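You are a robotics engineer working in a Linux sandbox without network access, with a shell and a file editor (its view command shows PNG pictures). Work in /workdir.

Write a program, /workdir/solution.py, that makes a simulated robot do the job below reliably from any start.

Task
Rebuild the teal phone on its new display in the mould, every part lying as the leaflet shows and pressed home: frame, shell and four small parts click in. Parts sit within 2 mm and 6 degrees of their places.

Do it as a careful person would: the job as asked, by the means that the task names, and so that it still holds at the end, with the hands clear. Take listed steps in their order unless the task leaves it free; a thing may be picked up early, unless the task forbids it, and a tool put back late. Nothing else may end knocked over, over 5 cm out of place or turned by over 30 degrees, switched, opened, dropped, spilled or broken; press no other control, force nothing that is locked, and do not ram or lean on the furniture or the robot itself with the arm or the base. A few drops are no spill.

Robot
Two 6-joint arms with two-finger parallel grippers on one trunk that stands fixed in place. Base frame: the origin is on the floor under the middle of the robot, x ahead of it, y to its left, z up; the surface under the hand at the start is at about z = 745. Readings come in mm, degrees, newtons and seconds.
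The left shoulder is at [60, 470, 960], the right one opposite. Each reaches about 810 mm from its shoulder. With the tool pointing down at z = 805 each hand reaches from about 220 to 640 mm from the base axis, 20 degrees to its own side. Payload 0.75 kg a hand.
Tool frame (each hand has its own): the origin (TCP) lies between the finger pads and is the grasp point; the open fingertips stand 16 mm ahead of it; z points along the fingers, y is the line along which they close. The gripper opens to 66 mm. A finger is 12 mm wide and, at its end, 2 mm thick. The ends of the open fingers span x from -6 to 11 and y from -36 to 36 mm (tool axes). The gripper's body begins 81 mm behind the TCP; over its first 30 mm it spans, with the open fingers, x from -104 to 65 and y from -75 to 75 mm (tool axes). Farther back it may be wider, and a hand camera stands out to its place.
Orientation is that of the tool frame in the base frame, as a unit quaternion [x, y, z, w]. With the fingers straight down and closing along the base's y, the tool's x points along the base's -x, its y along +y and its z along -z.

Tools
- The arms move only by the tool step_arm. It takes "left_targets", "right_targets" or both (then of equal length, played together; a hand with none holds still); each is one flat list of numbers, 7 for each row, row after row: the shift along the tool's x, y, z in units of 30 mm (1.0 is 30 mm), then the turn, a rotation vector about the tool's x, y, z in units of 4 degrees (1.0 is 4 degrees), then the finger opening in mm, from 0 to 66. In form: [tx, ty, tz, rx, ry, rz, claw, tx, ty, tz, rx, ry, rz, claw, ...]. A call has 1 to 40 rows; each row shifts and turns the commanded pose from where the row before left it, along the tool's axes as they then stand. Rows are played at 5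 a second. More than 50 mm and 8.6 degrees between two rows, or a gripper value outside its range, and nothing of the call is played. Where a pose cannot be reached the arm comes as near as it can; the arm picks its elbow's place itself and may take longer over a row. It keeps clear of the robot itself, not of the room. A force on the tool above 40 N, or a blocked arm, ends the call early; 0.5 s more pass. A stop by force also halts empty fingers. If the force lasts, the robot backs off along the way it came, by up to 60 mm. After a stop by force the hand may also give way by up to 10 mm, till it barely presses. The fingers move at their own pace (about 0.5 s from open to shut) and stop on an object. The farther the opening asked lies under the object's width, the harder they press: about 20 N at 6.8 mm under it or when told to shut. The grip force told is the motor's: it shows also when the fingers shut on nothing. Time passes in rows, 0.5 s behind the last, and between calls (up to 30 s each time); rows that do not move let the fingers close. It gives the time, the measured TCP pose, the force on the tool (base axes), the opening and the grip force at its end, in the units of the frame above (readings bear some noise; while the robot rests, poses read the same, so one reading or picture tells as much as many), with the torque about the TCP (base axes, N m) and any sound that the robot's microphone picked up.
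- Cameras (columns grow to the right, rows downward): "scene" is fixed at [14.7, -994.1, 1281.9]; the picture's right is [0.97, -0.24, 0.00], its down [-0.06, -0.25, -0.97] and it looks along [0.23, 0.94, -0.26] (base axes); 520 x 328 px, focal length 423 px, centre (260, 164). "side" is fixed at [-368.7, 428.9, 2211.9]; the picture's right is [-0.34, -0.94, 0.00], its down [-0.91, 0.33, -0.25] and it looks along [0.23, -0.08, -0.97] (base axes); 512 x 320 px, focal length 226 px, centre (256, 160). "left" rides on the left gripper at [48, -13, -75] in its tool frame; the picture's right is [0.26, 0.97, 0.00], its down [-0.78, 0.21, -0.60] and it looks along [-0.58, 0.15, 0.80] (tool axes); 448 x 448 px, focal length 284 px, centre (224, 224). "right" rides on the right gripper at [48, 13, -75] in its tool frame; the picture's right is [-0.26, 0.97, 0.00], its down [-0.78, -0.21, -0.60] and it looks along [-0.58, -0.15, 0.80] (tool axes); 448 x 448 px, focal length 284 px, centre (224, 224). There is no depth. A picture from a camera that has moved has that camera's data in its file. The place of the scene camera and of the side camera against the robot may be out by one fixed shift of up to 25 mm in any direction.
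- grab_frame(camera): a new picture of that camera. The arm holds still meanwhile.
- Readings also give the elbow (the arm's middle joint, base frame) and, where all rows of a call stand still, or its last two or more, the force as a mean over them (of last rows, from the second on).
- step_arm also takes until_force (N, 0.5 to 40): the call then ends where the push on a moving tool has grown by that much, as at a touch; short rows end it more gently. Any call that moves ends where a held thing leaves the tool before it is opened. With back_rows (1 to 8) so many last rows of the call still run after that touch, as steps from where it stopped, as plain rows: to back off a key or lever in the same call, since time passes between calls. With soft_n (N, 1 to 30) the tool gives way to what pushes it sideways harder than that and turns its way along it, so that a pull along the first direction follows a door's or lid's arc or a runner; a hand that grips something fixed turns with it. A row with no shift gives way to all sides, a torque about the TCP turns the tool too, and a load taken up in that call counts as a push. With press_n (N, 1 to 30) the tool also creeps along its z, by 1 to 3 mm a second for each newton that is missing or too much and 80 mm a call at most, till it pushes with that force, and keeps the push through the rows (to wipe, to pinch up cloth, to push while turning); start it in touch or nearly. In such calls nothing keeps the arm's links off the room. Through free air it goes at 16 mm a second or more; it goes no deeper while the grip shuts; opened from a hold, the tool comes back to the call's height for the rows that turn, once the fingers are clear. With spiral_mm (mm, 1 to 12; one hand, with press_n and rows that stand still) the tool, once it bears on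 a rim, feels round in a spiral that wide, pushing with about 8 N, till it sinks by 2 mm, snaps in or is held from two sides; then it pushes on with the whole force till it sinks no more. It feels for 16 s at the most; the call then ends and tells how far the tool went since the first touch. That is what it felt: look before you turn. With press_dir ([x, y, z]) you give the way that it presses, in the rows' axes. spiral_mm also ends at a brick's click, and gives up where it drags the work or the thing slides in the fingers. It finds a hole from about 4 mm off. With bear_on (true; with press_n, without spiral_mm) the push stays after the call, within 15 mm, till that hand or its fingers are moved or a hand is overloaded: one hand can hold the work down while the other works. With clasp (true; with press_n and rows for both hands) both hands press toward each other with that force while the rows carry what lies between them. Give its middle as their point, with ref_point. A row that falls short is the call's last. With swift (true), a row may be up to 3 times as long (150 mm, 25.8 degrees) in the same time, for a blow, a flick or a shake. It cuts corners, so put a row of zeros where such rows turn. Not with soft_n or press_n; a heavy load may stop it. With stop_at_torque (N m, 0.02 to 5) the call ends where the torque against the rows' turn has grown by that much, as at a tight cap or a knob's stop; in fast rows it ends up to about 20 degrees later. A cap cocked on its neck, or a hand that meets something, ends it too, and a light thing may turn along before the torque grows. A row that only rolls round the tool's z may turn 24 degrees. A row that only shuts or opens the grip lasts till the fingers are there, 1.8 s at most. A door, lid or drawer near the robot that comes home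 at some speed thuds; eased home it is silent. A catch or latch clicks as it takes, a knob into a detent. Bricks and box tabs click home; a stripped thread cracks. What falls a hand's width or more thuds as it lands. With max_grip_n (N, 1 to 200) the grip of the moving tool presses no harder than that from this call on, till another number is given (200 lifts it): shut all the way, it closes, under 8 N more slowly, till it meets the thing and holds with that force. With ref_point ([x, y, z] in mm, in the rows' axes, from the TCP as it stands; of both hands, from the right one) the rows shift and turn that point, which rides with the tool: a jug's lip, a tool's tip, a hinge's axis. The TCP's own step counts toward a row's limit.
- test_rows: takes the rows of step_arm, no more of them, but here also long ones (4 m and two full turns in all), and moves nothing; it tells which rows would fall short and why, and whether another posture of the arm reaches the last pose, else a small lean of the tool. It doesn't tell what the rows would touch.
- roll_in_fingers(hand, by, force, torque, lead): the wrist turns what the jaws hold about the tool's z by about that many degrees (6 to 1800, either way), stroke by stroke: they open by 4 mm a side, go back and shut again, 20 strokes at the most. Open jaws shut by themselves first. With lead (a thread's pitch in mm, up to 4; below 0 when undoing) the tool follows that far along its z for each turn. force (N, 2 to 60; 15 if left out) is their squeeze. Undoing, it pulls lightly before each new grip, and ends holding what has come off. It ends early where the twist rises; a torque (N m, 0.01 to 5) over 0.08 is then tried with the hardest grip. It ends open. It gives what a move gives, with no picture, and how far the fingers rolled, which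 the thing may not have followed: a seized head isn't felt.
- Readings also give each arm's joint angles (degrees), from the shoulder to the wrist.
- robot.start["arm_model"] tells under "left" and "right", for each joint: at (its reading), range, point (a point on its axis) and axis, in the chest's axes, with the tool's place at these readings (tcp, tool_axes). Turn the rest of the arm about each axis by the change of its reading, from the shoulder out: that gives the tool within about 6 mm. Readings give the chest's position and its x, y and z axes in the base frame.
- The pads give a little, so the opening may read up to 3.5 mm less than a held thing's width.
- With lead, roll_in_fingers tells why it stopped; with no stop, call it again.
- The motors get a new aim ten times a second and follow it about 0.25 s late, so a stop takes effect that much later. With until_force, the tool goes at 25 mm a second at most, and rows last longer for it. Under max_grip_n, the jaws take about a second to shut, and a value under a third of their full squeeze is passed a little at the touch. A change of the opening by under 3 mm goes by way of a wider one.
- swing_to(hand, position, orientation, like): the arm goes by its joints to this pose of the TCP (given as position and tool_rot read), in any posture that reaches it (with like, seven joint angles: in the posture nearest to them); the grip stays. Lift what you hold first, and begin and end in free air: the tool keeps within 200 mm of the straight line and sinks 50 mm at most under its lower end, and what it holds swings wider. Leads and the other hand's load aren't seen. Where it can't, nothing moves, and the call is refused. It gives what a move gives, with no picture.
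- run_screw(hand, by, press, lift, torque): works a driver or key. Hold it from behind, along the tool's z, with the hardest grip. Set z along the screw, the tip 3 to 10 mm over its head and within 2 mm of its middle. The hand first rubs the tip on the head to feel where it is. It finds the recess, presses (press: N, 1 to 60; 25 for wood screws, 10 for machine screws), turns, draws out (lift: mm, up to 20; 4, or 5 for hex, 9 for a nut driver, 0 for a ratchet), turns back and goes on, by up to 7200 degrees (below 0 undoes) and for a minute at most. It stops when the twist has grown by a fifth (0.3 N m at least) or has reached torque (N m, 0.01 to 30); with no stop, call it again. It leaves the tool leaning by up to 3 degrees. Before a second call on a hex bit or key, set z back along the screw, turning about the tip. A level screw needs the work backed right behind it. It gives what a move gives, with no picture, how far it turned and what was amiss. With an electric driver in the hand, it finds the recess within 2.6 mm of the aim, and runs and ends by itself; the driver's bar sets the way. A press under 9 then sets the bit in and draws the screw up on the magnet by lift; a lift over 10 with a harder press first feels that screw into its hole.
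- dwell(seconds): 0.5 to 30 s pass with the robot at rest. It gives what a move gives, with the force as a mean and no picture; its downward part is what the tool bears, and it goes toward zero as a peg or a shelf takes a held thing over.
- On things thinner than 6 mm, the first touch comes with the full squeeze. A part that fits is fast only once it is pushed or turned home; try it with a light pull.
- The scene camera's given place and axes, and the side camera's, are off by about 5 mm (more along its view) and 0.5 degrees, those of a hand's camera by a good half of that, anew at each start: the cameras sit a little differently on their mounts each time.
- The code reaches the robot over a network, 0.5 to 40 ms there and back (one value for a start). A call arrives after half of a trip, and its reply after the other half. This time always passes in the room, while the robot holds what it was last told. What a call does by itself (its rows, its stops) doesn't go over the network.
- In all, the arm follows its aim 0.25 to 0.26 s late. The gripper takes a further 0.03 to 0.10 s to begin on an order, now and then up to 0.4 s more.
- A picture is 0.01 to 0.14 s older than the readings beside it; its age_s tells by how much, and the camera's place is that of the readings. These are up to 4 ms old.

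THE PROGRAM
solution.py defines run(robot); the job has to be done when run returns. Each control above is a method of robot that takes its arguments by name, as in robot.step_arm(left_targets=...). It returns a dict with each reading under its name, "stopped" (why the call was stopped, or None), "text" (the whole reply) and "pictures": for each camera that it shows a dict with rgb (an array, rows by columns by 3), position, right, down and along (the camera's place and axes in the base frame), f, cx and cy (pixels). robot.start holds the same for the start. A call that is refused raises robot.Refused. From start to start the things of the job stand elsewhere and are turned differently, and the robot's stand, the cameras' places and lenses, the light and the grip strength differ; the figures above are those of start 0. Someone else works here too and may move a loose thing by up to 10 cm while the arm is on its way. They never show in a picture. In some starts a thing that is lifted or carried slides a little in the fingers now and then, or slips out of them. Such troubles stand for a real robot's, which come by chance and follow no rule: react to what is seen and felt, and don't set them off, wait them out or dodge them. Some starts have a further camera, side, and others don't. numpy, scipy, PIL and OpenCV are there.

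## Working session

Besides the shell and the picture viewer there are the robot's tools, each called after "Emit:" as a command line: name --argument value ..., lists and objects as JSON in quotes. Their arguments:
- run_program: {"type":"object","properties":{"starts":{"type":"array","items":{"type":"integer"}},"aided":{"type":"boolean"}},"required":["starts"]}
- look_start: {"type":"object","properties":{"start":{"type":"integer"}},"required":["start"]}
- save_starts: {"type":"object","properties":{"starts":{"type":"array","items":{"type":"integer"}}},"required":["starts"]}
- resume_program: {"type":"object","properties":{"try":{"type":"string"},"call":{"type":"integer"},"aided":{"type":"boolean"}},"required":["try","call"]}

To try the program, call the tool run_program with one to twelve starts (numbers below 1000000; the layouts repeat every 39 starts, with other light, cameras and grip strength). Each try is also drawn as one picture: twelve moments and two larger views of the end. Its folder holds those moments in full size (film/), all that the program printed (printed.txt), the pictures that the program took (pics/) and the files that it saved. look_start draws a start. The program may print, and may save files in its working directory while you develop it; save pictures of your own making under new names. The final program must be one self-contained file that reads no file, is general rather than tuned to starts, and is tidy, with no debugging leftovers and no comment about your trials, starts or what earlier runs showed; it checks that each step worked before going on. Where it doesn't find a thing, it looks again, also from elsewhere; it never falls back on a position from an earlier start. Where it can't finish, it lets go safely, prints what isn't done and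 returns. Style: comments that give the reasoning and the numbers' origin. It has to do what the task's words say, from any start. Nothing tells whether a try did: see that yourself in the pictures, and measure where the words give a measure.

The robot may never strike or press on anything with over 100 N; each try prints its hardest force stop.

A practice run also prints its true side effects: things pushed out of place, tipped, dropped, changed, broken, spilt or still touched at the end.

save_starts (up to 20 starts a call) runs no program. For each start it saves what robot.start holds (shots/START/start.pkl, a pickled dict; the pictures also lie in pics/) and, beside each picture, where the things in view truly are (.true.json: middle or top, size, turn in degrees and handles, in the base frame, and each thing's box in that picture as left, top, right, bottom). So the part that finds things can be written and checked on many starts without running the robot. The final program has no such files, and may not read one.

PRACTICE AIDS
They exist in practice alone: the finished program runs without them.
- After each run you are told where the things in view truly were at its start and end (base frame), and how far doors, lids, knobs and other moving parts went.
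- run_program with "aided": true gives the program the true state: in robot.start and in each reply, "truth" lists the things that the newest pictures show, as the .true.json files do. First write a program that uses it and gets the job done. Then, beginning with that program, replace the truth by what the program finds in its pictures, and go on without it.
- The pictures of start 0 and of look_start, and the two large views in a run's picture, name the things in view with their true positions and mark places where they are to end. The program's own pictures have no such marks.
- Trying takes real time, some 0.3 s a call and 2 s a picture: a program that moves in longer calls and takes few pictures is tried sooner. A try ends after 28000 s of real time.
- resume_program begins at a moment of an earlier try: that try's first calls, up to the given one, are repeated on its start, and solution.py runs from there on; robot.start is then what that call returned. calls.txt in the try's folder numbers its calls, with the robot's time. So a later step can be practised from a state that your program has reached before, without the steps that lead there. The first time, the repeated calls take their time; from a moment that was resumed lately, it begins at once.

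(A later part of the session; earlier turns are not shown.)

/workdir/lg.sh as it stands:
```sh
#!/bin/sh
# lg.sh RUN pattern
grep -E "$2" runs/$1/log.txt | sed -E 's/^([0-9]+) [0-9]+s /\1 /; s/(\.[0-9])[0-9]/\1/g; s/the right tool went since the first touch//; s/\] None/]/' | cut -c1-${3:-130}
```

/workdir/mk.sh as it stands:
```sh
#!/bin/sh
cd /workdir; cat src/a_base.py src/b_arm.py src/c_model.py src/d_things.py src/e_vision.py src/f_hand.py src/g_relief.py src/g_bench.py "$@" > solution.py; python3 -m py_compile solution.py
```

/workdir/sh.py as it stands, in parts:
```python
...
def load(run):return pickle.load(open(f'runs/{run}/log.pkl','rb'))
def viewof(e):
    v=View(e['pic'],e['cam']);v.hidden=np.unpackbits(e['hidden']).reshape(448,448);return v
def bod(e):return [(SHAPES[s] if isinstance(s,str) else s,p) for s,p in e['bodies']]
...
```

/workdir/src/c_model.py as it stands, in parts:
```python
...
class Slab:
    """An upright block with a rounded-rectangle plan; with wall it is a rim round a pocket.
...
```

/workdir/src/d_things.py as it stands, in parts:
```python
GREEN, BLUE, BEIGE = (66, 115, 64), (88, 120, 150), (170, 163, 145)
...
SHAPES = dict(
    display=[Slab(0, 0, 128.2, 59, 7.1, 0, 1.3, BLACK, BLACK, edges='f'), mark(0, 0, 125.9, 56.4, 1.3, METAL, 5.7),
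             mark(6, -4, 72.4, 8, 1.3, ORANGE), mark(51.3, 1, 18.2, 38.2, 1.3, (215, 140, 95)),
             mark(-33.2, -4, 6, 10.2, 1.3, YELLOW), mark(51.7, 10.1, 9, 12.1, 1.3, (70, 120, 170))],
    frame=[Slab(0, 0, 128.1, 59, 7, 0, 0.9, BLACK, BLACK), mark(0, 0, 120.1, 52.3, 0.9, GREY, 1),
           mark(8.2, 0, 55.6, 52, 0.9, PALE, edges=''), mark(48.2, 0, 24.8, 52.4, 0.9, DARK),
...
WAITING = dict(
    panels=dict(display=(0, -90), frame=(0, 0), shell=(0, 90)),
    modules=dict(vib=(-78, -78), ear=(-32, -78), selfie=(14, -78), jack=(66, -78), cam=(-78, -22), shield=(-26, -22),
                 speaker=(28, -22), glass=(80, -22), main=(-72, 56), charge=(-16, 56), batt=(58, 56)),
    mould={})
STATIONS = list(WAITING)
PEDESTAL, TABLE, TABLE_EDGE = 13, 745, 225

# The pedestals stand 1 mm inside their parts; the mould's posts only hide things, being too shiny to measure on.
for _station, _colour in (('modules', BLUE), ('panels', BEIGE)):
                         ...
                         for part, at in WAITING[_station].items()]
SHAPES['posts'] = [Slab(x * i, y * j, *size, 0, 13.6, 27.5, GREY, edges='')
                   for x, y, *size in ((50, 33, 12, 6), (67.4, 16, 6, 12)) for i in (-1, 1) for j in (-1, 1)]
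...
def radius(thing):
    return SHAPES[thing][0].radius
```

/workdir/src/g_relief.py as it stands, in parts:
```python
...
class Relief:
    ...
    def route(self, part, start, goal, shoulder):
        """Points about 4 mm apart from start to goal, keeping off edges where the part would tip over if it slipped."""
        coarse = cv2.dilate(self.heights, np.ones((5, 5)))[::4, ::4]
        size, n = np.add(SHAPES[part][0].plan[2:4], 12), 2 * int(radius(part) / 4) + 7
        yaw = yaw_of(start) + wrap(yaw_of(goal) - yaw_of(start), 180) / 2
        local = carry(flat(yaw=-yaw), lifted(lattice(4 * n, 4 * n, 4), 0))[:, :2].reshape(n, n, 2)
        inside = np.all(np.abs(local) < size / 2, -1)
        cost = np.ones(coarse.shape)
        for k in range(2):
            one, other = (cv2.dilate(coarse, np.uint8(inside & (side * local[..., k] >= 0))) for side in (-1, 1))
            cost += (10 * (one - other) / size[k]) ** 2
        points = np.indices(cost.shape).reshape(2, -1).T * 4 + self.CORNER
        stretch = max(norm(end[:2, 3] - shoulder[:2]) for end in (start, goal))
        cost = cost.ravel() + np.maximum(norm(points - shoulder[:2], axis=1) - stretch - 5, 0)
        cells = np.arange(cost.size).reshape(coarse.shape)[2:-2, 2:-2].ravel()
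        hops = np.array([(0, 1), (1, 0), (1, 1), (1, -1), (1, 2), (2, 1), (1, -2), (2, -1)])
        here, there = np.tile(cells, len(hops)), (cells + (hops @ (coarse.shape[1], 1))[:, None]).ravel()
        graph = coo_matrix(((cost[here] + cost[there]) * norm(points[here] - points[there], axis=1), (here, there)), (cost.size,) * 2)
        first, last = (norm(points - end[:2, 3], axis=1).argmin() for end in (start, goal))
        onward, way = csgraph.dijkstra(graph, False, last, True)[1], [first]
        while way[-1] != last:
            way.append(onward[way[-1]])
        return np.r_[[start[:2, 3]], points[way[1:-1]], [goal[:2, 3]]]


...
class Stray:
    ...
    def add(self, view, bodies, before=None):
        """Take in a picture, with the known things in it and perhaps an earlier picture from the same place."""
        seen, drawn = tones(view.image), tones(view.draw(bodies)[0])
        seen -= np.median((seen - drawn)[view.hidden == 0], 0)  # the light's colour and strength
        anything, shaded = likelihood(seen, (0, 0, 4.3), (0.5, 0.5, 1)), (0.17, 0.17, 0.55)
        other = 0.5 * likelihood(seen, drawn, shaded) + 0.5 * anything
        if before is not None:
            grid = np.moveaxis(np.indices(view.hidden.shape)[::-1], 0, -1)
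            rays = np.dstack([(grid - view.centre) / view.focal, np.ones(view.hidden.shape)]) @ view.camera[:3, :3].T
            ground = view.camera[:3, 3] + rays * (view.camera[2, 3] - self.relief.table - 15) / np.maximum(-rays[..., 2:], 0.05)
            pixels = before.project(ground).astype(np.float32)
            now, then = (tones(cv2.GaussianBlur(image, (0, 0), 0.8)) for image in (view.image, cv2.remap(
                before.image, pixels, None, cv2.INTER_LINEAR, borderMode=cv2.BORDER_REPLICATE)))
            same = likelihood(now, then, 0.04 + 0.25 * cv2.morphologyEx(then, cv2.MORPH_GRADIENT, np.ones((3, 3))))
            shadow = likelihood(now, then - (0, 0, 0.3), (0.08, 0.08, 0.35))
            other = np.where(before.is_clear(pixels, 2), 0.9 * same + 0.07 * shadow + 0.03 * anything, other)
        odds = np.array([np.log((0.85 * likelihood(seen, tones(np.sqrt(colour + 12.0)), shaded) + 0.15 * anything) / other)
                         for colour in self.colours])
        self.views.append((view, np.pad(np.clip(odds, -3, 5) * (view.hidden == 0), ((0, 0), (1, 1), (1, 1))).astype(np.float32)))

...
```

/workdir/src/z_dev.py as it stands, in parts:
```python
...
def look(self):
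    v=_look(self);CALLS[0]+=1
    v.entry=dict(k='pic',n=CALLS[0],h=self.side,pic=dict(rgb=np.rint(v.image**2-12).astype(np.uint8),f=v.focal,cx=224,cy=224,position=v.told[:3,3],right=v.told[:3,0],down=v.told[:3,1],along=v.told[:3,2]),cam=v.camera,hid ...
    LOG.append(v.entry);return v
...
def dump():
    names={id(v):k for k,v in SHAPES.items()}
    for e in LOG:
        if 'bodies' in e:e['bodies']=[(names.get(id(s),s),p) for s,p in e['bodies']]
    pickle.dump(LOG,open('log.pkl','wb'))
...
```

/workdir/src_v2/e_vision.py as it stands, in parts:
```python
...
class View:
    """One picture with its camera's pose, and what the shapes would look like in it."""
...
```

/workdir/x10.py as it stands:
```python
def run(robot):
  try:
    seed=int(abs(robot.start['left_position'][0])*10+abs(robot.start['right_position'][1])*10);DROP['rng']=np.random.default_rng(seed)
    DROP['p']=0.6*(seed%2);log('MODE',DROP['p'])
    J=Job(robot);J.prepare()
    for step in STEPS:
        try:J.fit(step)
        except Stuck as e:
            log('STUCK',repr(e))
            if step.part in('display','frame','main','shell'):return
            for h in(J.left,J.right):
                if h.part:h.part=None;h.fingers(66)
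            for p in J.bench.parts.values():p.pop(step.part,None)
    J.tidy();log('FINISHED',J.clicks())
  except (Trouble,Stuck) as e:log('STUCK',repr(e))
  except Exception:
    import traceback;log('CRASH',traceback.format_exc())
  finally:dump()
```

View /workdir/v/a.png

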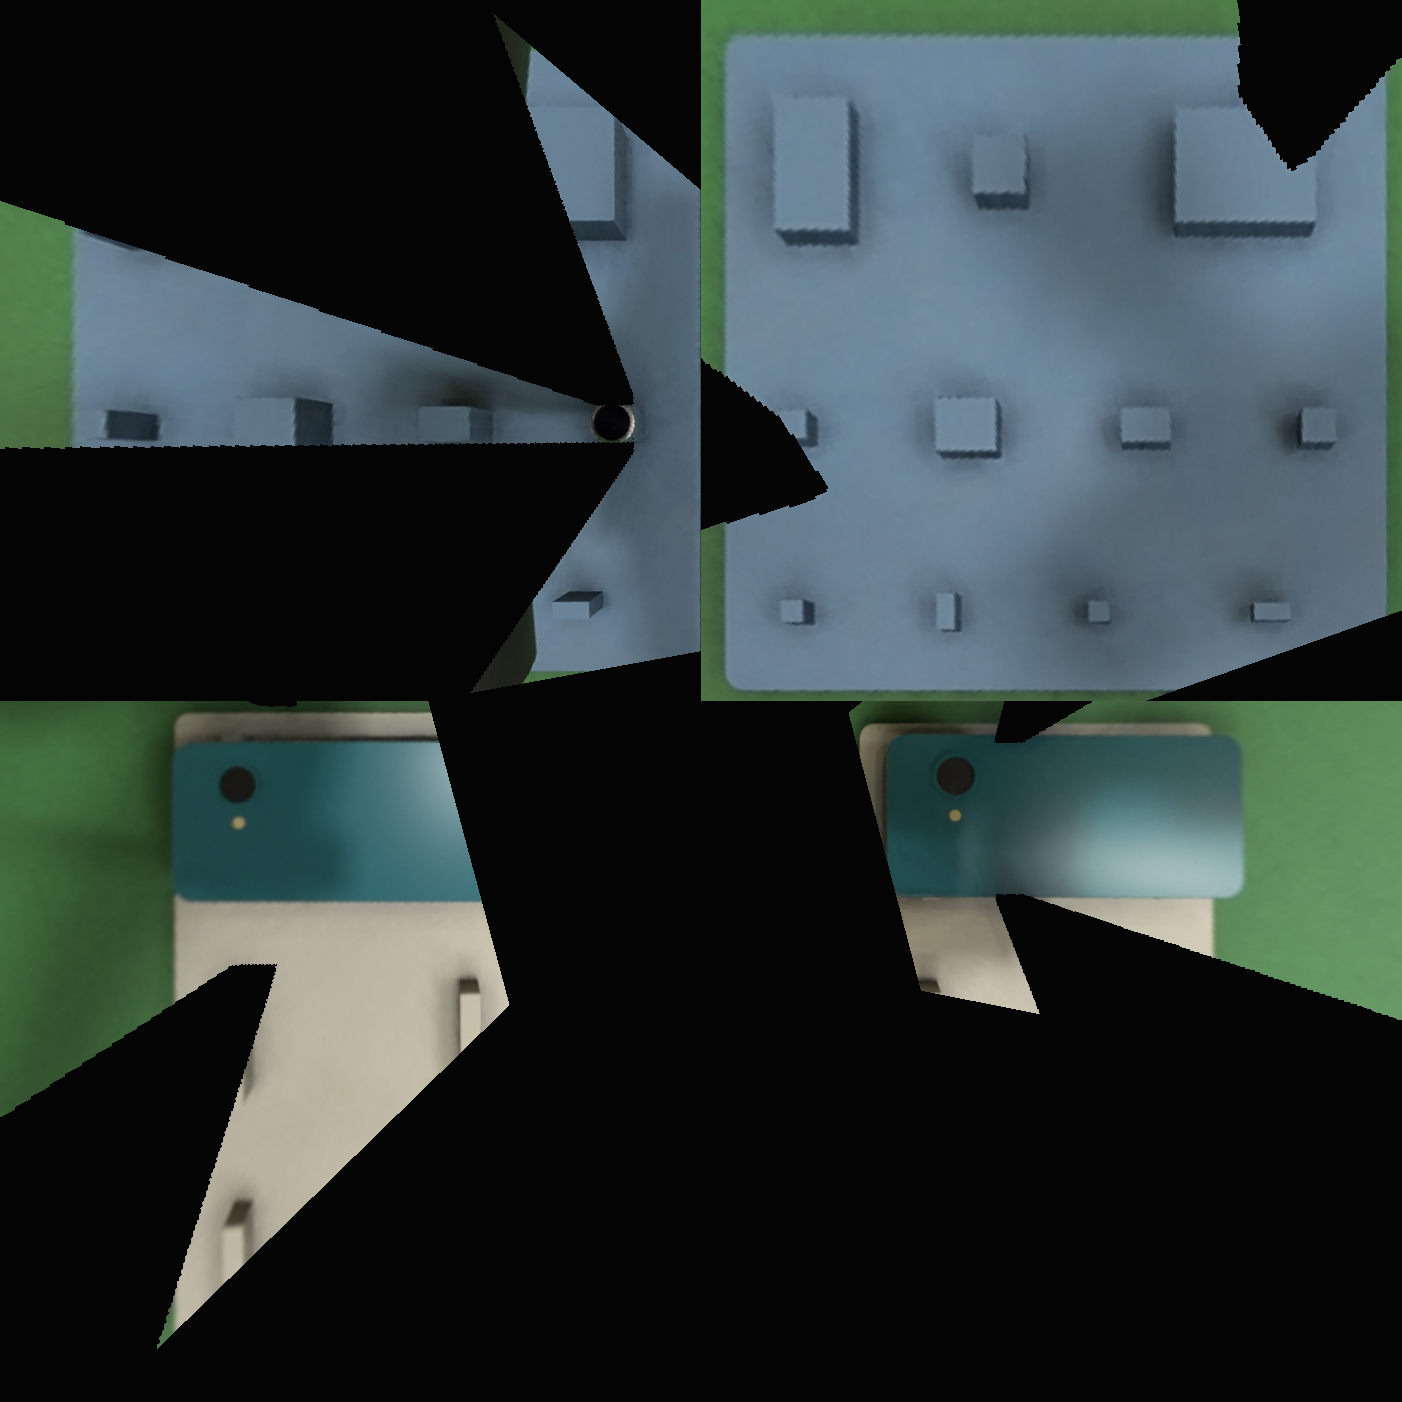

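```bash
cd /workdir; python3 - <<'E'
def sub(f,a,b,n=1):
    s=open(f).read();assert s.count(a)>=1,(f,a);open(f,'w').write(s.replace(a,b) if n==0 else s.replace(a,b,n))
s=open('src/d_things.py').read();a=s.index("# The pedestals stand 1 mm");b=s.index("SHAPES['posts']")
s=s[:a]+'''# Pedestals and posts are not measured on: they only hide things and stand in the way.
SHAPES['modules'] += [Slab(*at, *((18.5, 16.5) if part == 'shield' else np.multiply(SHAPES[part][0].plan[2:4], 0.8)),
                           0, 4.2, PEDESTAL, BLUE, edges='') for part, at in WAITING['modules'].items()]
SHAPES['panels'] += [Slab(x, y, 8, 44, 0, 4.05, PEDESTAL, BEIGE, edges='')
                     for _, y in WAITING['panels'].values() for x in (-46, 46)]
'''+s[b:]
s=s.replace('13, 745, 225','13, 745, 215')
open('src/d_things.py','w').write(s)
sub('src/g_relief.py','''(side * local[..., k] >= 0))) for side in (-1, 1))
            cost += (10 * (one - other) / size[k]) ** 2''','''(side * local[..., k] > size[k] / 5))) for side in (-1, 1))
            cost += np.abs(one - other) * (size.min() / size[k]) ** 3  # a long part tipped endwise is still easy to grip''')
sub('src/g_relief.py','''- stretch - 5, 0)''','''- stretch - 5, 0)
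        cost += np.maximum(TABLE_EDGE + 55 - points[:, 0], 0)''')
sub('src/g_relief.py',"np.add(SHAPES[part][0].plan[2:4], 12), 2 *","np.add(SHAPES[part][0].plan[2:4], 12 if radius(part) < 50 else 0), 2 *")
sub('src/g_relief.py',"""        seen -= np.median""","""        seen -= np.median""")
E
python3 t.py | cut -c1-60 | tail -3
```

```text
jack 0.28 [0. 0. 2.] 180 (6.45, 18.45, True) 291
batt 0.27 [0. 0. 2.] 180 (43.2, 55.2, True) 628
glass 0.29 [0.  0.  1.1] 0 (12, 24, True) 447
```

View /workdir/v/a.png

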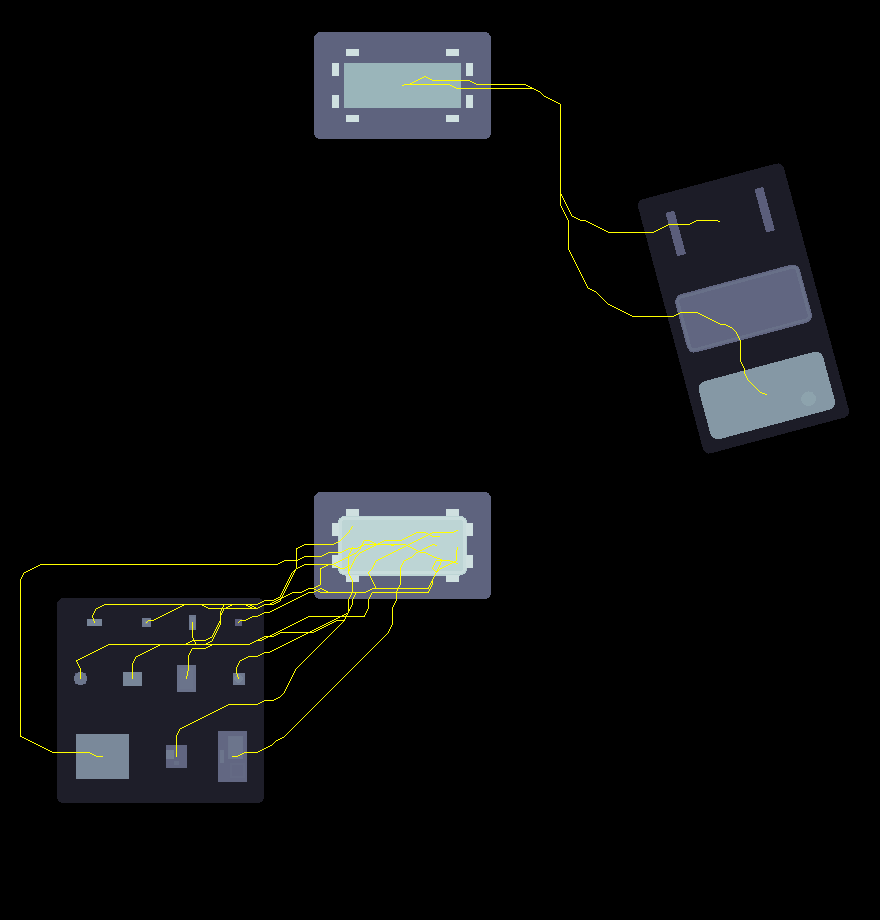

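```bash
cd /workdir; python3 - <<'E'
def sub(f,a,b,n=1):
    s=open(f).read();assert s.count(a)>=1,(f,a);open(f,'w').write(s.replace(a,b) if n==0 else s.replace(a,b,n))
sub('src/g_relief.py',"        cost = np.ones(coarse.shape)\n","        cost = 3 + cv2.morphologyEx(self.heights, cv2.MORPH_GRADIENT, np.ones((15, 15)))[::4, ::4] * min(1, 10 / radius(part))\n")
E
python3 t.py | awk '{printf "%s %s, ",$1,$NF}'
```

```text
display 431, shell 585, vib 273, selfie 369, ear 352, main 307, shield 339, cam 272, charge 306, speaker 314, jack 290, batt 630, glass 428, <string>:47: RuntimeWarning: overflow encountered in add
```

View /workdir/v/a.png

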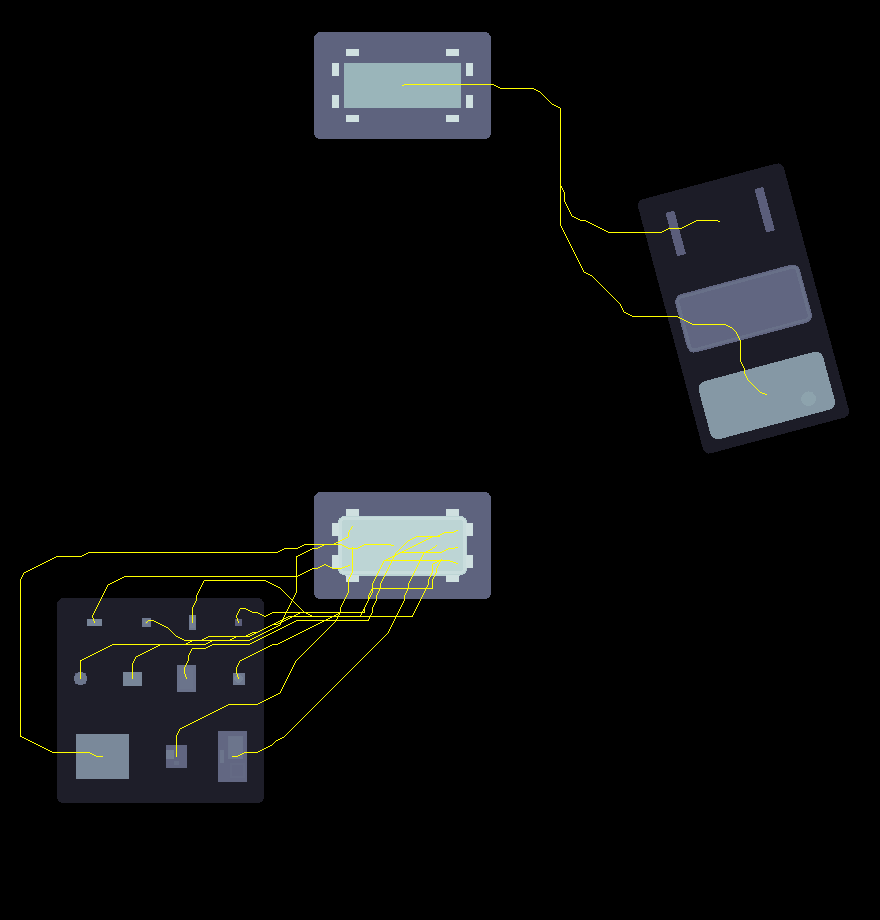

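```bash
cd /workdir; python3 - <<'E'
def sub(f,a,b,n=1):
    s=open(f).read();assert s.count(a)>=1,(f,a);open(f,'w').write(s.replace(a,b) if n==0 else s.replace(a,b,n))
sub('src/g_relief.py',"cost = 3 + cv2","cost = 5 + cv2")
sub('src/g_relief.py',"one, other = (cv2.dilate(coarse, np.uint8(inside & (side * local[..., k] > size[k] / 5))) for side in (-1, 1))","""one, other = (cv2.dilate(coarse, np.uint8(inside & (side * local[..., k] > size[k] / 5)), borderType=cv2.BORDER_REPLICATE)
                          for side in (-1, 1))""")
E
python3 t.py | awk '{printf "%s %s, ",$1,$NF}'; ./mk.sh src/h_job.py src/z_dev.py x10.py; python3 - <<'E'
import pickle
for s in list(range(0,39)):
    try:r=pickle.load(open(f'/workdir/shots/{s}/start.pkl','rb'))
    except Exception as e:continue
    print(s,int(abs(r['left_position'][0])*10+abs(r['right_position'][1])*10)%2,end='; ')
E
```

```text
display 370, shell 575, vib 252, selfie 362, ear 311, main 306, shield 329, cam 259, charge 306, speaker 312, jack 290, batt 400, glass 428, 0 1; 1 0; 2 0; 3 1; 4 0; 5 1; 6 1; 7 1; 8 1; 9 0; 10 1; 11 0; 12 0; 13 0; 14 1; 15 1; 16 0; 17 1; 18 1; 19 0; 20 0; 21 0; 22 1; 23 1; 24 1; 25 0; 26 0; 27 0; 28 1; 29 0; 30 0; 31 0; 32 0; 33 0; 34 0; 35 1; 36 0; 37 1; 38 1; 
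```

```bash
cd /workdir; ls runs/028_start43/pics | head -8; ls runs/028_start43/pics | wc -l; du -sh runs; df -h /workdir | tail -1; python3 - <<'E'
s=open('src/z_dev.py').read()
s=s.replace("pic=dict(rgb=np.rint(v.image**2-12).astype(np.uint8),","pic=dict(png=cv2.imencode('.png',np.rint(v.image**2-12).astype(np.uint8))[1].tobytes(),")
s=s.replace("        if 'bodies' in e:e['bodies']=[(names.get(id(s),s),p) for s,p in e['bodies']]","        if 'bodies' in e:e['bodies']=[(names.get(id(s),s),p) for s,p in e['bodies']]")
open('src/z_dev.py','w').write(s)
s=open('sh.py').read()
s=s.replace("    v=View(e['pic'],e['cam'])","    p=e['pic'] if 'rgb' in e['pic'] else dict(e['pic'],rgb=cv2.imdecode(np.frombuffer(e['pic']['png'],np.uint8),1))\n    v=View(p,e['cam'])")
open('sh.py','w').write(s)
E
./mk.sh src/h_job.py src/z_dev.py x10.py
```

```text
000_left.json
000_left.png
000_right.json
000_right.png
000_scene.json
000_scene.png
000_side.json
000_side.png
488
2.2G	runs
/dev/vda        252G  4.0G   78G   5% /
```

Emit:
run_program --starts '[0,3,5,6,7,2,12,26,29,31]' --aided true

```text
start 0: the program ran to its end; ended at 1606 s after 1310 calls; force stops 0; side effects: none; picture: runs/030_start0/film.png
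truly, at the start (base frame, mm): small display middle [418.0, 302.0, 759.0], turned -89.0 degrees; earpiece middle [405.0, -158.0, 760.0], turned -66.0 degrees; selfie camera middle [424.0, -200.0, 760.0], turned -66.0 degrees; vibration motor middle [387.0, -116.0, 760.0], turned -66.0 degrees; main board middle [511.0, -67.0, 759.0], turned -66.0 degrees; charging board middle [534.0, -118.0, 760.0], turned -66.0 degrees; headphone jack middle [445.0, -247.0, 760.0], turned -66.0 degrees; slim battery middle [564.0, -185.0, 760.0], turned -66.0 degrees; mid frame middle [508.0, 303.0, 760.0], turned -89.0 degrees; main camera middle [438.0, -93.0, 760.0], turned -66.0 degrees; shield lid middle [459.0, -141.0, 759.0], turned -66.0 degrees; loudspeaker middle [481.0, -190.0, 760.0], turned -66.0 degrees; teal phone shell middle [598.0, 305.0, 762.0], turned -89.0 degrees; camera glass middle [502.0, -237.0, 759.0], turned -66.0 degrees; module rest middle [490.0, -155.0, 751.0], turned -66.0 degrees; panel rest middle [508.0, 303.0, 751.0], turned -89.0 degrees
truly, at the end (base frame, mm): small display middle [283.0, -41.0, 768.0], turned -86.0 degrees; vibration motor middle [282.0, -96.0, 775.0], turned -107.0 degrees; main board middle [281.0, -7.0, 772.0], turned -86.0 degrees; charging board middle [483.0, -233.0, 760.0], turned -49.0 degrees; headphone jack middle [306.0, -92.0, 772.0], turned -86.0 degrees; slim battery middle [284.0, -50.0, 773.0], turned -86.0 degrees; mid frame middle [283.0, -41.0, 771.0], turned -86.0 degrees; main camera middle [294.0, -1.0, 773.0], turned -86.0 degrees; shield lid middle [271.0, -5.0, 772.0], turned -85.0 degrees; loudspeaker middle [268.0, -92.0, 773.0], turned -86.0 degrees; teal phone shell middle [571.0, 320.0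, 761.0], turned -105.0 degrees; camera glass middle [429.0, -345.0, 759.0], turned -79.0 degrees; display mould middle [283.0, -42.0, 758.0], turned -86.0 degrees; module rest middle [435.0, -262.0, 751.0], turned -79.0 degrees; panel rest middle [484.0, 311.0, 751.0], turned -89.0 degrees; red phone middle [650.0, -675.0, 785.0], turned -90.0 degrees

start 3: the program ran to its end; ended at 1658 s after 1252 calls; force stops 0; side effects: none; picture: runs/030_start3/film.png
truly, at the start (base frame, mm): small display middle [402.0, 362.0, 759.0], turned -109.0 degrees; earpiece middle [458.0, -105.0, 760.0], turned -95.0 degrees; selfie camera middle [453.0, -150.0, 760.0], turned -95.0 degrees; vibration motor middle [462.0, -59.0, 760.0], turned -95.0 degrees; main board middle [595.0, -78.0, 759.0], turned -95.0 degrees; charging board middle [590.0, -133.0, 760.0], turned -95.0 degrees; headphone jack middle [448.0, -202.0, 760.0], turned -95.0 degrees; slim battery middle [583.0, -207.0, 760.0], turned -95.0 degrees; mid frame middle [487.0, 333.0, 760.0], turned -109.0 degrees; main camera middle [518.0, -64.0, 760.0], turned -95.0 degrees; shield lid middle [513.0, -116.0, 759.0], turned -95.0 degrees; loudspeaker middle [508.0, -170.0, 760.0], turned -95.0 degrees; teal phone shell middle [572.0, 303.0, 762.0], turned -109.0 degrees; camera glass middle [503.0, -222.0, 759.0], turned -95.0 degrees; module rest middle [532.0, -144.0, 751.0], turned -95.0 degrees; display mould middle [510.0, 105.0, 758.0], turned -90.0 degrees
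truly, at the end (base frame, mm): small display middle [277.0, -43.0, 768.0], turned -88.0 degrees; main board middle [277.0, -9.0, 772.0], turned -89.0 degrees; charging board middle [503.0, -250.0, 760.0], turned -86.0 degrees; slim battery middle [278.0, -52.0, 773.0], turned -88.0 degrees; mid frame middle [277.0, -43.0, 771.0], turned -89.0 degrees; loudspeaker middle [303.0, -122.0, 761.0], turned -10.0 degrees; teal phone shell middle [276.0, 24.0, 772.0], turned -95.0 degrees; camera glass middle [427.0, -349.0, 759.0], turned -89.0 degrees; display mould middle [278.0, -43.0, 758.0], turned -88.0 degrees; module rest middle [448.0, -268.0, 751.0], turned -89.0 degrees; panel rest middle [487.0, 333.0, 751.0], turned -109.0 degrees; red phone middle [650.0, -675.0, 785.0], turned -90.0 degrees

start 5: the program ran to its end; ended at 2132 s after 1701 calls; force stops 0; side effects: none; picture: runs/030_start5/film.png
truly, at the start (base frame, mm): small display middle [347.0, 314.0, 759.0], turned -91.0 degrees; earpiece middle [359.0, -123.0, 760.0], turned -85.0 degrees; selfie camera middle [364.0, -169.0, 760.0], turned -85.0 degrees; vibration motor middle [355.0, -77.0, 760.0], turned -85.0 degrees; main board middle [489.0, -71.0, 759.0], turned -85.0 degrees; charging board middle [494.0, -127.0, 760.0], turned -85.0 degrees; headphone jack middle [369.0, -221.0, 760.0], turned -85.0 degrees; slim battery middle [501.0, -200.0, 760.0], turned -85.0 degrees; mid frame middle [437.0, 312.0, 760.0], turned -91.0 degrees; main camera middle [411.0, -72.0, 760.0], turned -85.0 degrees; shield lid middle [416.0, -124.0, 759.0], turned -85.0 degrees; loudspeaker middle [421.0, -178.0, 760.0], turned -85.0 degrees; teal phone shell middle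 [527.0, 310.0, 762.0], turned -91.0 degrees; camera glass middle [426.0, -230.0, 759.0], turned -85.0 degrees; panel rest middle [437.0, 312.0, 751.0], turned -91.0 degrees; display mould middle [510.0, 105.0, 758.0], turned -90.0 degrees
truly, at the end (base frame, mm):

start 6: the program ran to its end; ended at 3076 s after 2229 calls; force stops 0; side effects: none; picture: runs/030_start6/film.png
truly, at the start (base frame, mm): small display middle [446.0, 384.0, 759.0], turned -106.0 degrees; earpiece middle [372.0, -101.0, 760.0], turned -106.0 degrees; selfie camera middle [359.0, -145.0, 760.0], turned -106.0 degrees; vibration motor middle [384.0, -57.0, 760.0], turned -106.0 degrees; main board middle [512.0, -99.0, 759.0], turned -106.0 degrees; charging board middle [496.0, -153.0, 760.0], turned -106.0 degrees; headphone jack middle [345.0, -195.0, 760.0], turned -106.0 degrees; slim battery middle [476.0, -224.0, 760.0], turned -106.0 degrees; mid frame middle [532.0, 359.0, 760.0], turned -106.0 degrees; main camera middle [438.0, -72.0, 760.0], turned -106.0 degrees; shield lid middle [424.0, -122.0, 759.0], turned -106.0 degrees; loudspeaker middle [409.0, -174.0, 760.0], turned -106.0 degrees; teal phone shell middle [619.0, 334.0, 762.0], turned -106.0 degrees; camera glass middle [395.0, -224.0, 759.0], turned -106.0 degrees; display mould middle [510.0, 105.0, 758.0], turned -90.0 degrees; module rest middle [438.0, -153.0, 751.0], turned -106.0 degrees
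truly, at the end (base frame, mm): small display middle [507.0, 95.0, 768.0], turned -94.0 degrees; main board middle [509.0, 129.0, 772.0], turned -93.0 degrees; slim battery middle [507.0, 87.0, 773.0], turned -93.0 degrees; mid frame middle [507.0, 95.0, 771.0], turned -93.0 degrees; teal phone shell middle [507.0, 95.0, 774.0], turned -94.0 degrees; camera glass middle [524.0, 134.0, 778.0], turned -104.0 degrees; panel rest middle [534.0, 358.0, 751.0], turned -106.0 degrees; module rest middle [442.0, -156.0, 751.0], turned -110.0 degrees; display mould middle [507.0, 95.0, 758.0], turned -94.0 degrees; red phone middle [650.0, -675.0, 785.0], turned -90.0 degrees

start 7: the program ran to its end; ended at 177 s after 131 calls; force stops 0; side effects: none; picture: runs/030_start7/film.png
truly, at the start (base frame, mm): small display middle [438.0, 334.0, 759.0], turned -83.0 degrees; earpiece middle [453.0, -97.0, 760.0], turned -115.0 degrees; selfie camera middle [433.0, -138.0, 760.0], turned -115.0 degrees; vibration motor middle [473.0, -55.0, 760.0], turned -115.0 degrees; main board middle [591.0, -118.0, 759.0], turned -115.0 degrees; charging board middle [567.0, -169.0, 760.0], turned -115.0 degrees; headphone jack middle [411.0, -185.0, 760.0], turned -115.0 degrees; slim battery middle [535.0, -236.0, 760.0], turned -115.0 degrees; mid frame middle [527.0, 346.0, 760.0], turned -83.0 degrees; main camera middle [524.0, -79.0, 760.0], turned -115.0 degrees; shield lid middle [501.0, -126.0, 759.0], turned -115.0 degrees; loudspeaker middle [478.0, -175.0, 760.0], turned -115.0 degrees; teal phone shell middle [616.0, 357.0, 762.0], turned -83.0 degrees; camera glass middle [456.0, -222.0, 759.0], turned -115.0 degrees; display mould middle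 [510.0, 105.0, 758.0], turned -90.0 degrees; panel rest middle [527.0, 346.0, 751.0], turned -83.0 degrees
truly, at the end (base frame, mm): small display middle [401.0, 171.0, 746.0], turned -100.0 degrees; earpiece middle [370.0, -241.0, 760.0], turned -91.0 degrees; selfie camera middle [369.0, -287.0, 760.0], turned -91.0 degrees; vibration motor middle [371.0, -195.0, 760.0], turned -91.0 degrees; main board middle [504.0, -204.0, 759.0], turned -91.0 degrees; charging board middle [503.0, -260.0, 760.0], turned -91.0 degrees; headphone jack middle [368.0, -339.0, 760.0], turned -91.0 degrees; slim battery middle [502.0, -334.0, 760.0], turned -91.0 degrees; mid frame middle [527.0, 346.0, 760.0], turned -83.0 degrees; main camera middle [426.0, -196.0, 760.0], turned -91.0 degrees; shield lid middle [425.0, -248.0, 759.0], turned -91.0 degrees; loudspeaker middle [424.0, -302.0, 760.0], turned -91.0 degrees; teal phone shell middle [616.0, 357.0, 762.0], turned -83.0 degrees; camera glass middle [423.0, -354.0, 759.0], turned -91.0 degrees; display mould middle [286.0, -42.0, 758.0], turned -88.0 degrees; module rest middle [447.0, -275.0, 751.0], turned -91.0 degrees

start 2: the program ran to its end; ended at 1287 s after 1272 calls; force stops 0; side effects: none; picture: runs/030_start2/film.png
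truly, at the start (base frame, mm): small display middle [404.0, 367.0, 759.0], turned -100.0 degrees; earpiece middle [425.0, -142.0, 760.0], turned -83.0 degrees; selfie camera middle [431.0, -187.0, 760.0], turned -83.0 degrees; vibration motor middle [420.0, -96.0, 760.0], turned -83.0 degrees; main board middle [554.0, -86.0, 759.0], turned -83.0 degrees; charging board middle [560.0, -141.0, 760.0], turned -83.0 degrees; headphone jack middle [437.0, -239.0, 760.0], turned -83.0 degrees; slim battery middle [569.0, -215.0, 760.0], turned -83.0 degrees; mid frame middle [493.0, 351.0, 760.0], turned -100.0 degrees; main camera middle [475.0, -89.0, 760.0], turned -83.0 degrees; shield lid middle [482.0, -141.0, 759.0], turned -83.0 degrees; loudspeaker middle [488.0, -194.0, 760.0], turned -83.0 degrees; teal phone shell middle [581.0, 334.0, 762.0], turned -100.0 degrees; module rest middle [507.0, -164.0, 751.0], turned -83.0 degrees; display mould middle [510.0, 105.0, 758.0], turned -90.0 degrees; panel rest middle [493.0, 351.0, 751.0], turned -100.0 degrees
truly, at the end (base frame, mm): small display middle [509.0, 95.0, 768.0], turned -93.0 degrees; main board middle [511.0, 129.0, 772.0], turned -93.0 degrees; charging board middle [564.0, -152.0, 760.0], turned -87.0 degrees; slim battery middle [508.0, 86.0, 773.0], turned -93.0 degrees; mid frame middle [509.0, 95.0, 771.0], turned -93.0 degrees; teal phone shell middle [509.0, 95.0, 774.0], turned -93.0 degrees; camera glass middle [525.0, 133.0, 778.0], turned -105.0 degrees; panel rest middle [493.0, 351.0, 751.0], turned -100.0 degrees; module rest middle [511.0, -172.0, 751.0], turned -87.0 degrees; display mould middle [509.0, 94.0, 758.0], turned -93.0 degrees; red phone middle [650.0, -675.0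, 785.0], turned -90.0 degrees

start 12: the program ran to its end; ended at 1532 s after 1410 calls; force stops 0; side effects: none; picture: runs/030_start12/film.png
truly, at the start (base frame, mm): small display middle [391.0, 335.0, 759.0], turned -68.0 degrees; main board middle [612.0, -63.0, 759.0], turned -88.0 degrees; slim battery middle [616.0, -193.0, 760.0], turned -88.0 degrees; mid frame middle [475.0, 368.0, 760.0], turned -68.0 degrees; teal phone shell middle [559.0, 401.0, 762.0], turned -68.0 degrees; panel rest middle [475.0, 368.0, 751.0], turned -68.0 degrees; display mould middle [510.0, 105.0, 758.0], turned -90.0 degrees; red phone middle [650.0, -675.0, 785.0], turned -90.0 degrees; yellow phone middle [650.0, -765.0, 785.0], turned -90.0 degrees
truly, at the end (base frame, mm): small display middle [512.0, 101.0, 768.0], turned -95.0 degrees; slim battery middle [511.0, 93.0, 773.0], turned -95.0 degrees; mid frame middle [512.0, 101.0, 771.0], turned -95.0 degrees; teal phone shell middle [512.0, 101.0, 774.0], turned -95.0 degrees; camera glass middle [529.0, 139.0, 778.0], turned -61.0 degrees; panel rest middle [475.0, 368.0, 751.0], turned -68.0 degrees; display mould middle [511.0, 101.0, 758.0], turned -95.0 degrees; module rest middle [562.0, -139.0, 751.0], turned -89.0 degrees; red phone middle [650.0, -675.0, 785.0], turned -90.0 degrees

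start 26: the program ran to its end; ended at 1552 s after 1610 calls; force stops 0; side effects: none; picture: runs/030_start26/film.png
truly, at the start (base frame, mm): small display middle [418.0, 362.0, 759.0], turned -67.0 degrees; earpiece middle [415.0, -91.0, 760.0], turned -68.0 degrees; selfie camera middle [432.0, -134.0, 760.0], turned -68.0 degrees; vibration motor middle [398.0, -49.0, 760.0], turned -68.0 degrees; main board middle [524.0, -4.0, 759.0], turned -68.0 degrees; charging board middle [545.0, -56.0, 760.0], turned -68.0 degrees; slim battery middle [573.0, -124.0, 760.0], turned -68.0 degrees; mid frame middle [500.0, 397.0, 760.0], turned -67.0 degrees; main camera middle [450.0, -28.0, 760.0], turned -68.0 degrees; shield lid middle [469.0, -76.0, 759.0], turned -68.0 degrees; loudspeaker middle [490.0, -126.0, 760.0], turned -68.0 degrees; teal phone shell middle [583.0, 433.0, 762.0], turned -67.0 degrees; camera glass middle [509.0, -174.0, 759.0], turned -68.0 degrees; panel rest middle [500.0, 397.0, 751.0], turned -67.0 degrees; module rest middle [499.0, -92.0, 751.0], turned -68.0 degrees; display mould middle [610.0, 155.0, 758.0], turned -90.0 degrees
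truly, at the end (base frame, mm): small display middle [608.0, 136.0, 768.0], turned -94.0 degrees; main board middle [610.0, 170.0, 772.0], turned -94.0 degrees; slim battery middle [607.0, 127.0, 773.0], turned -94.0 degrees; mid frame middle [608.0, 136.0, 771.0], turned -94.0 degrees; teal phone shell middle [608.0, 136.0, 774.0], turned -94.0 degrees; camera glass middle [624.0, 174.0, 778.0], turned -105.0 degrees; panel rest middle [500.0, 397.0, 751.0], turned -67.0 degrees; module rest middle [512.0, -106.0, 751.0], turned -81.0 degrees; display mould middle [607.0, 135.0, 758.0], turned -94.0 degrees

start 29: the program ran to its end; ended at 1149 s after 1225 calls; force stops 0; side effects: none; picture: runs/030_start29/film.png
truly, at the start (base frame, mm): small display middle [343.0, 434.0, 759.0], turned -106.0 degrees; earpiece middle [393.0, -98.0, 760.0], turned -76.0 degrees; selfie camera middle [405.0, -143.0, 760.0], turned -76.0 degrees; vibration motor middle [382.0, -54.0, 760.0], turned -76.0 degrees; main board middle [513.0, -26.0, 759.0], turned -76.0 degrees; charging board middle [527.0, -80.0, 760.0], turned -76.0 degrees; headphone jack middle [418.0, -193.0, 760.0], turned -76.0 degrees; slim battery middle [545.0, -152.0, 760.0], turned -76.0 degrees; mid frame middle [429.0, 409.0, 760.0], turned -106.0 degrees; main camera middle [436.0, -40.0, 760.0], turned -76.0 degrees; shield lid middle [449.0, -90.0, 759.0], turned -76.0 degrees; loudspeaker middle [462.0, -142.0, 760.0], turned -76.0 degrees; teal phone shell middle [516.0, 384.0, 762.0], turned -106.0 degrees; module rest middle [477.0, -110.0, 751.0], turned -76.0 degrees; display mould middle [510.0, 155.0, 758.0], turned -90.0 degrees; panel rest middle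 [429.0, 409.0, 751.0], turned -106.0 degrees
truly, at the end (base frame, mm): small display middle [510.0, 150.0, 768.0], turned -92.0 degrees; main board middle [511.0, 184.0, 772.0], turned -92.0 degrees; slim battery middle [509.0, 141.0, 773.0], turned -92.0 degrees; mid frame middle [510.0, 150.0, 771.0], turned -92.0 degrees; teal phone shell middle [510.0, 150.0, 774.0], turned -92.0 degrees; camera glass middle [525.0, 189.0, 778.0], turned -92.0 degrees; panel rest middle [429.0, 409.0, 751.0], turned -106.0 degrees; display mould middle [509.0, 149.0, 758.0], turned -92.0 degrees; module rest middle [485.0, -116.0, 751.0], turned -78.0 degrees; red phone middle [650.0, -625.0, 785.0], turned -90.0 degrees

start 31: the program ran to its end; ended at 288 s after 314 calls; force stops 0; side effects: ph motor is still touched; picture: runs/030_start31/film.png
truly, at the start (base frame, mm): small display middle [468.0, 397.0, 759.0], turned -115.0 degrees; main board middle [620.0, -91.0, 759.0], turned -109.0 degrees; slim battery middle [578.0, -214.0, 760.0], turned -109.0 degrees; mid frame middle [549.0, 359.0, 760.0], turned -115.0 degrees; teal phone shell middle [631.0, 321.0, 762.0], turned -115.0 degrees; red phone middle [650.0, -675.0, 785.0], turned -90.0 degrees; yellow phone middle [650.0, -765.0, 785.0], turned -90.0 degrees; display mould middle [510.0, 105.0, 758.0], turned -90.0 degrees
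truly, at the end (base frame, mm): small display middle [310.0, -23.0, 768.0], turned -85.0 degrees; vibration motor middle [287.0, -35.0, 910.0], turned -64.0 degrees; main board middle [502.0, -207.0, 759.0], turned -90.0 degrees; slim battery middle [503.0, -337.0, 760.0], turned -90.0 degrees; mid frame middle [310.0, -23.0, 771.0], turned -85.0 degrees; teal phone shell middle [631.0, 321.0, 762.0], turned -115.0 degrees; display mould middle [310.0, -23.0, 758.0], turned -85.0 degrees; panel rest middle [549.0, 359.0, 751.0], turned -115.0 degrees; module rest middle [446.0, -279.0, 751.0], turned -90.0 degrees
```

```bash
cd /workdir; for s in 2 12 26 29 31 7; do echo "== $s"; ./lg.sh 030_start$s "MODE|TROUBLE|STUCK|CRASH|FINISHED|AGAIN|MISSED|STRAY|DROPTEST|SLID |pull" 150; done
```

```text
== 2
0 MODE 0.0
457 AGAIN ear
745 MISSED 18.7
749 TROUBLE charge Astray [499.8 -251.6 758.2]
782 STUCK Stuck('the charging board was not found')
1018 AGAIN batt
1272 FINISHED 6
== 12
0 MODE 0.0
182 TROUBLE frame Astray [453.9 292.8 764.5]
199 STRAY frame panels [450.0 311.2 758.1] [0.0 0.0 0.0] -70.9 T [452.0, 313.0, 760.0] yaw -71.0 tilt 0 [758.0, 763.0]
454 TROUBLE ear Astray [370.0 -71.7 760.2]
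471 STRAY ear mould [366.8 -69.8 744.1] [0.0 0.0 0.0] -86.5 T [371.0, -79.0, 747.0] yaw -88.0 tilt 0 [745.0, 749.0]
508 SLID ear
846 MISSED 13.6
849 TROUBLE charge Astray [501.1 -256.1 758.7]
882 STUCK Stuck('the charging board was not found')
1008 SLID jack
1279 TROUBLE glass Astray [377.8 -183.9 765.1]
1298 STRAY glass modules [373.0 -159.3 744.8] [-0.7 2.3 0.0] -82.6 T [376.0, -168.0, 746.0] yaw -40.0 tilt 0 [745.0, 748.0]
1338 SLID glass
1410 FINISHED 6
== 26
0 MODE 0.0
913 TROUBLE batt Astray [307.4 -144.6 783.1]
930 STRAY batt mould [300.7 -148.7 752.4] [-0.8 18.4 0.1] -84.8 T [305.0, -152.0, 756.0] yaw -85.0 tilt 19 [745.0, 767.0]
982 AGAIN batt
1026 AGAIN batt
1070 AGAIN batt
1115 AGAIN batt
1161 AGAIN batt
1205 AGAIN batt
1249 AGAIN batt
1291 AGAIN batt
1486 SLID glass
1525 SLID glass
1542 SLID glass
1550 SLID glass
1610 FINISHED 6
== 29
0 MODE 0.0
974 AGAIN batt
1225 FINISHED 6
== 31
0 MODE 0.0
289 SLID vib
293 TROUBLE vib Trouble out of reach
294 TROUBLE vib Trouble out of reach
295 TROUBLE vib Trouble out of reach
296 TROUBLE vib Trouble out of reach
297 TROUBLE vib Trouble out of reach
298 TROUBLE vib Trouble out of reach
299 TROUBLE vib Trouble out of reach
300 TROUBLE vib Trouble out of reach
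301 TROUBLE vib Trouble out of reach
302 TROUBLE vib Trouble out of reach
303 TROUBLE vib Trouble out of reach
304 TROUBLE vib Trouble out of reach
305 TROUBLE vib Trouble out of reach
306 TROUBLE vib Trouble out of reach
307 TROUBLE vib Trouble out of reach
308 TROUBLE vib Trouble out of reach
309 TROUBLE vib Trouble out of reach
310 TROUBLE vib Trouble out of reach
311 TROUBLE vib Trouble out of reach
312 TROUBLE vib Trouble out of reach
313 TROUBLE vib Trouble out of reach
314 TROUBLE vib Trouble out of reach
314 STUCK Trouble('out of reach')
== 7
0 MODE 0.6
113 DROPTEST display 9 23
114 TROUBLE display Astray [397.0 169.5 762.4]
129 STRAY display panels [398.0 169.8 743.1] [0.4 -1.8 0.0] -99.5 T [401.0, 171.0, 746.0] yaw -100.0 tilt 0 [745.0, 747.0]
131 STUCK Stuck('there is no room on the table')
```

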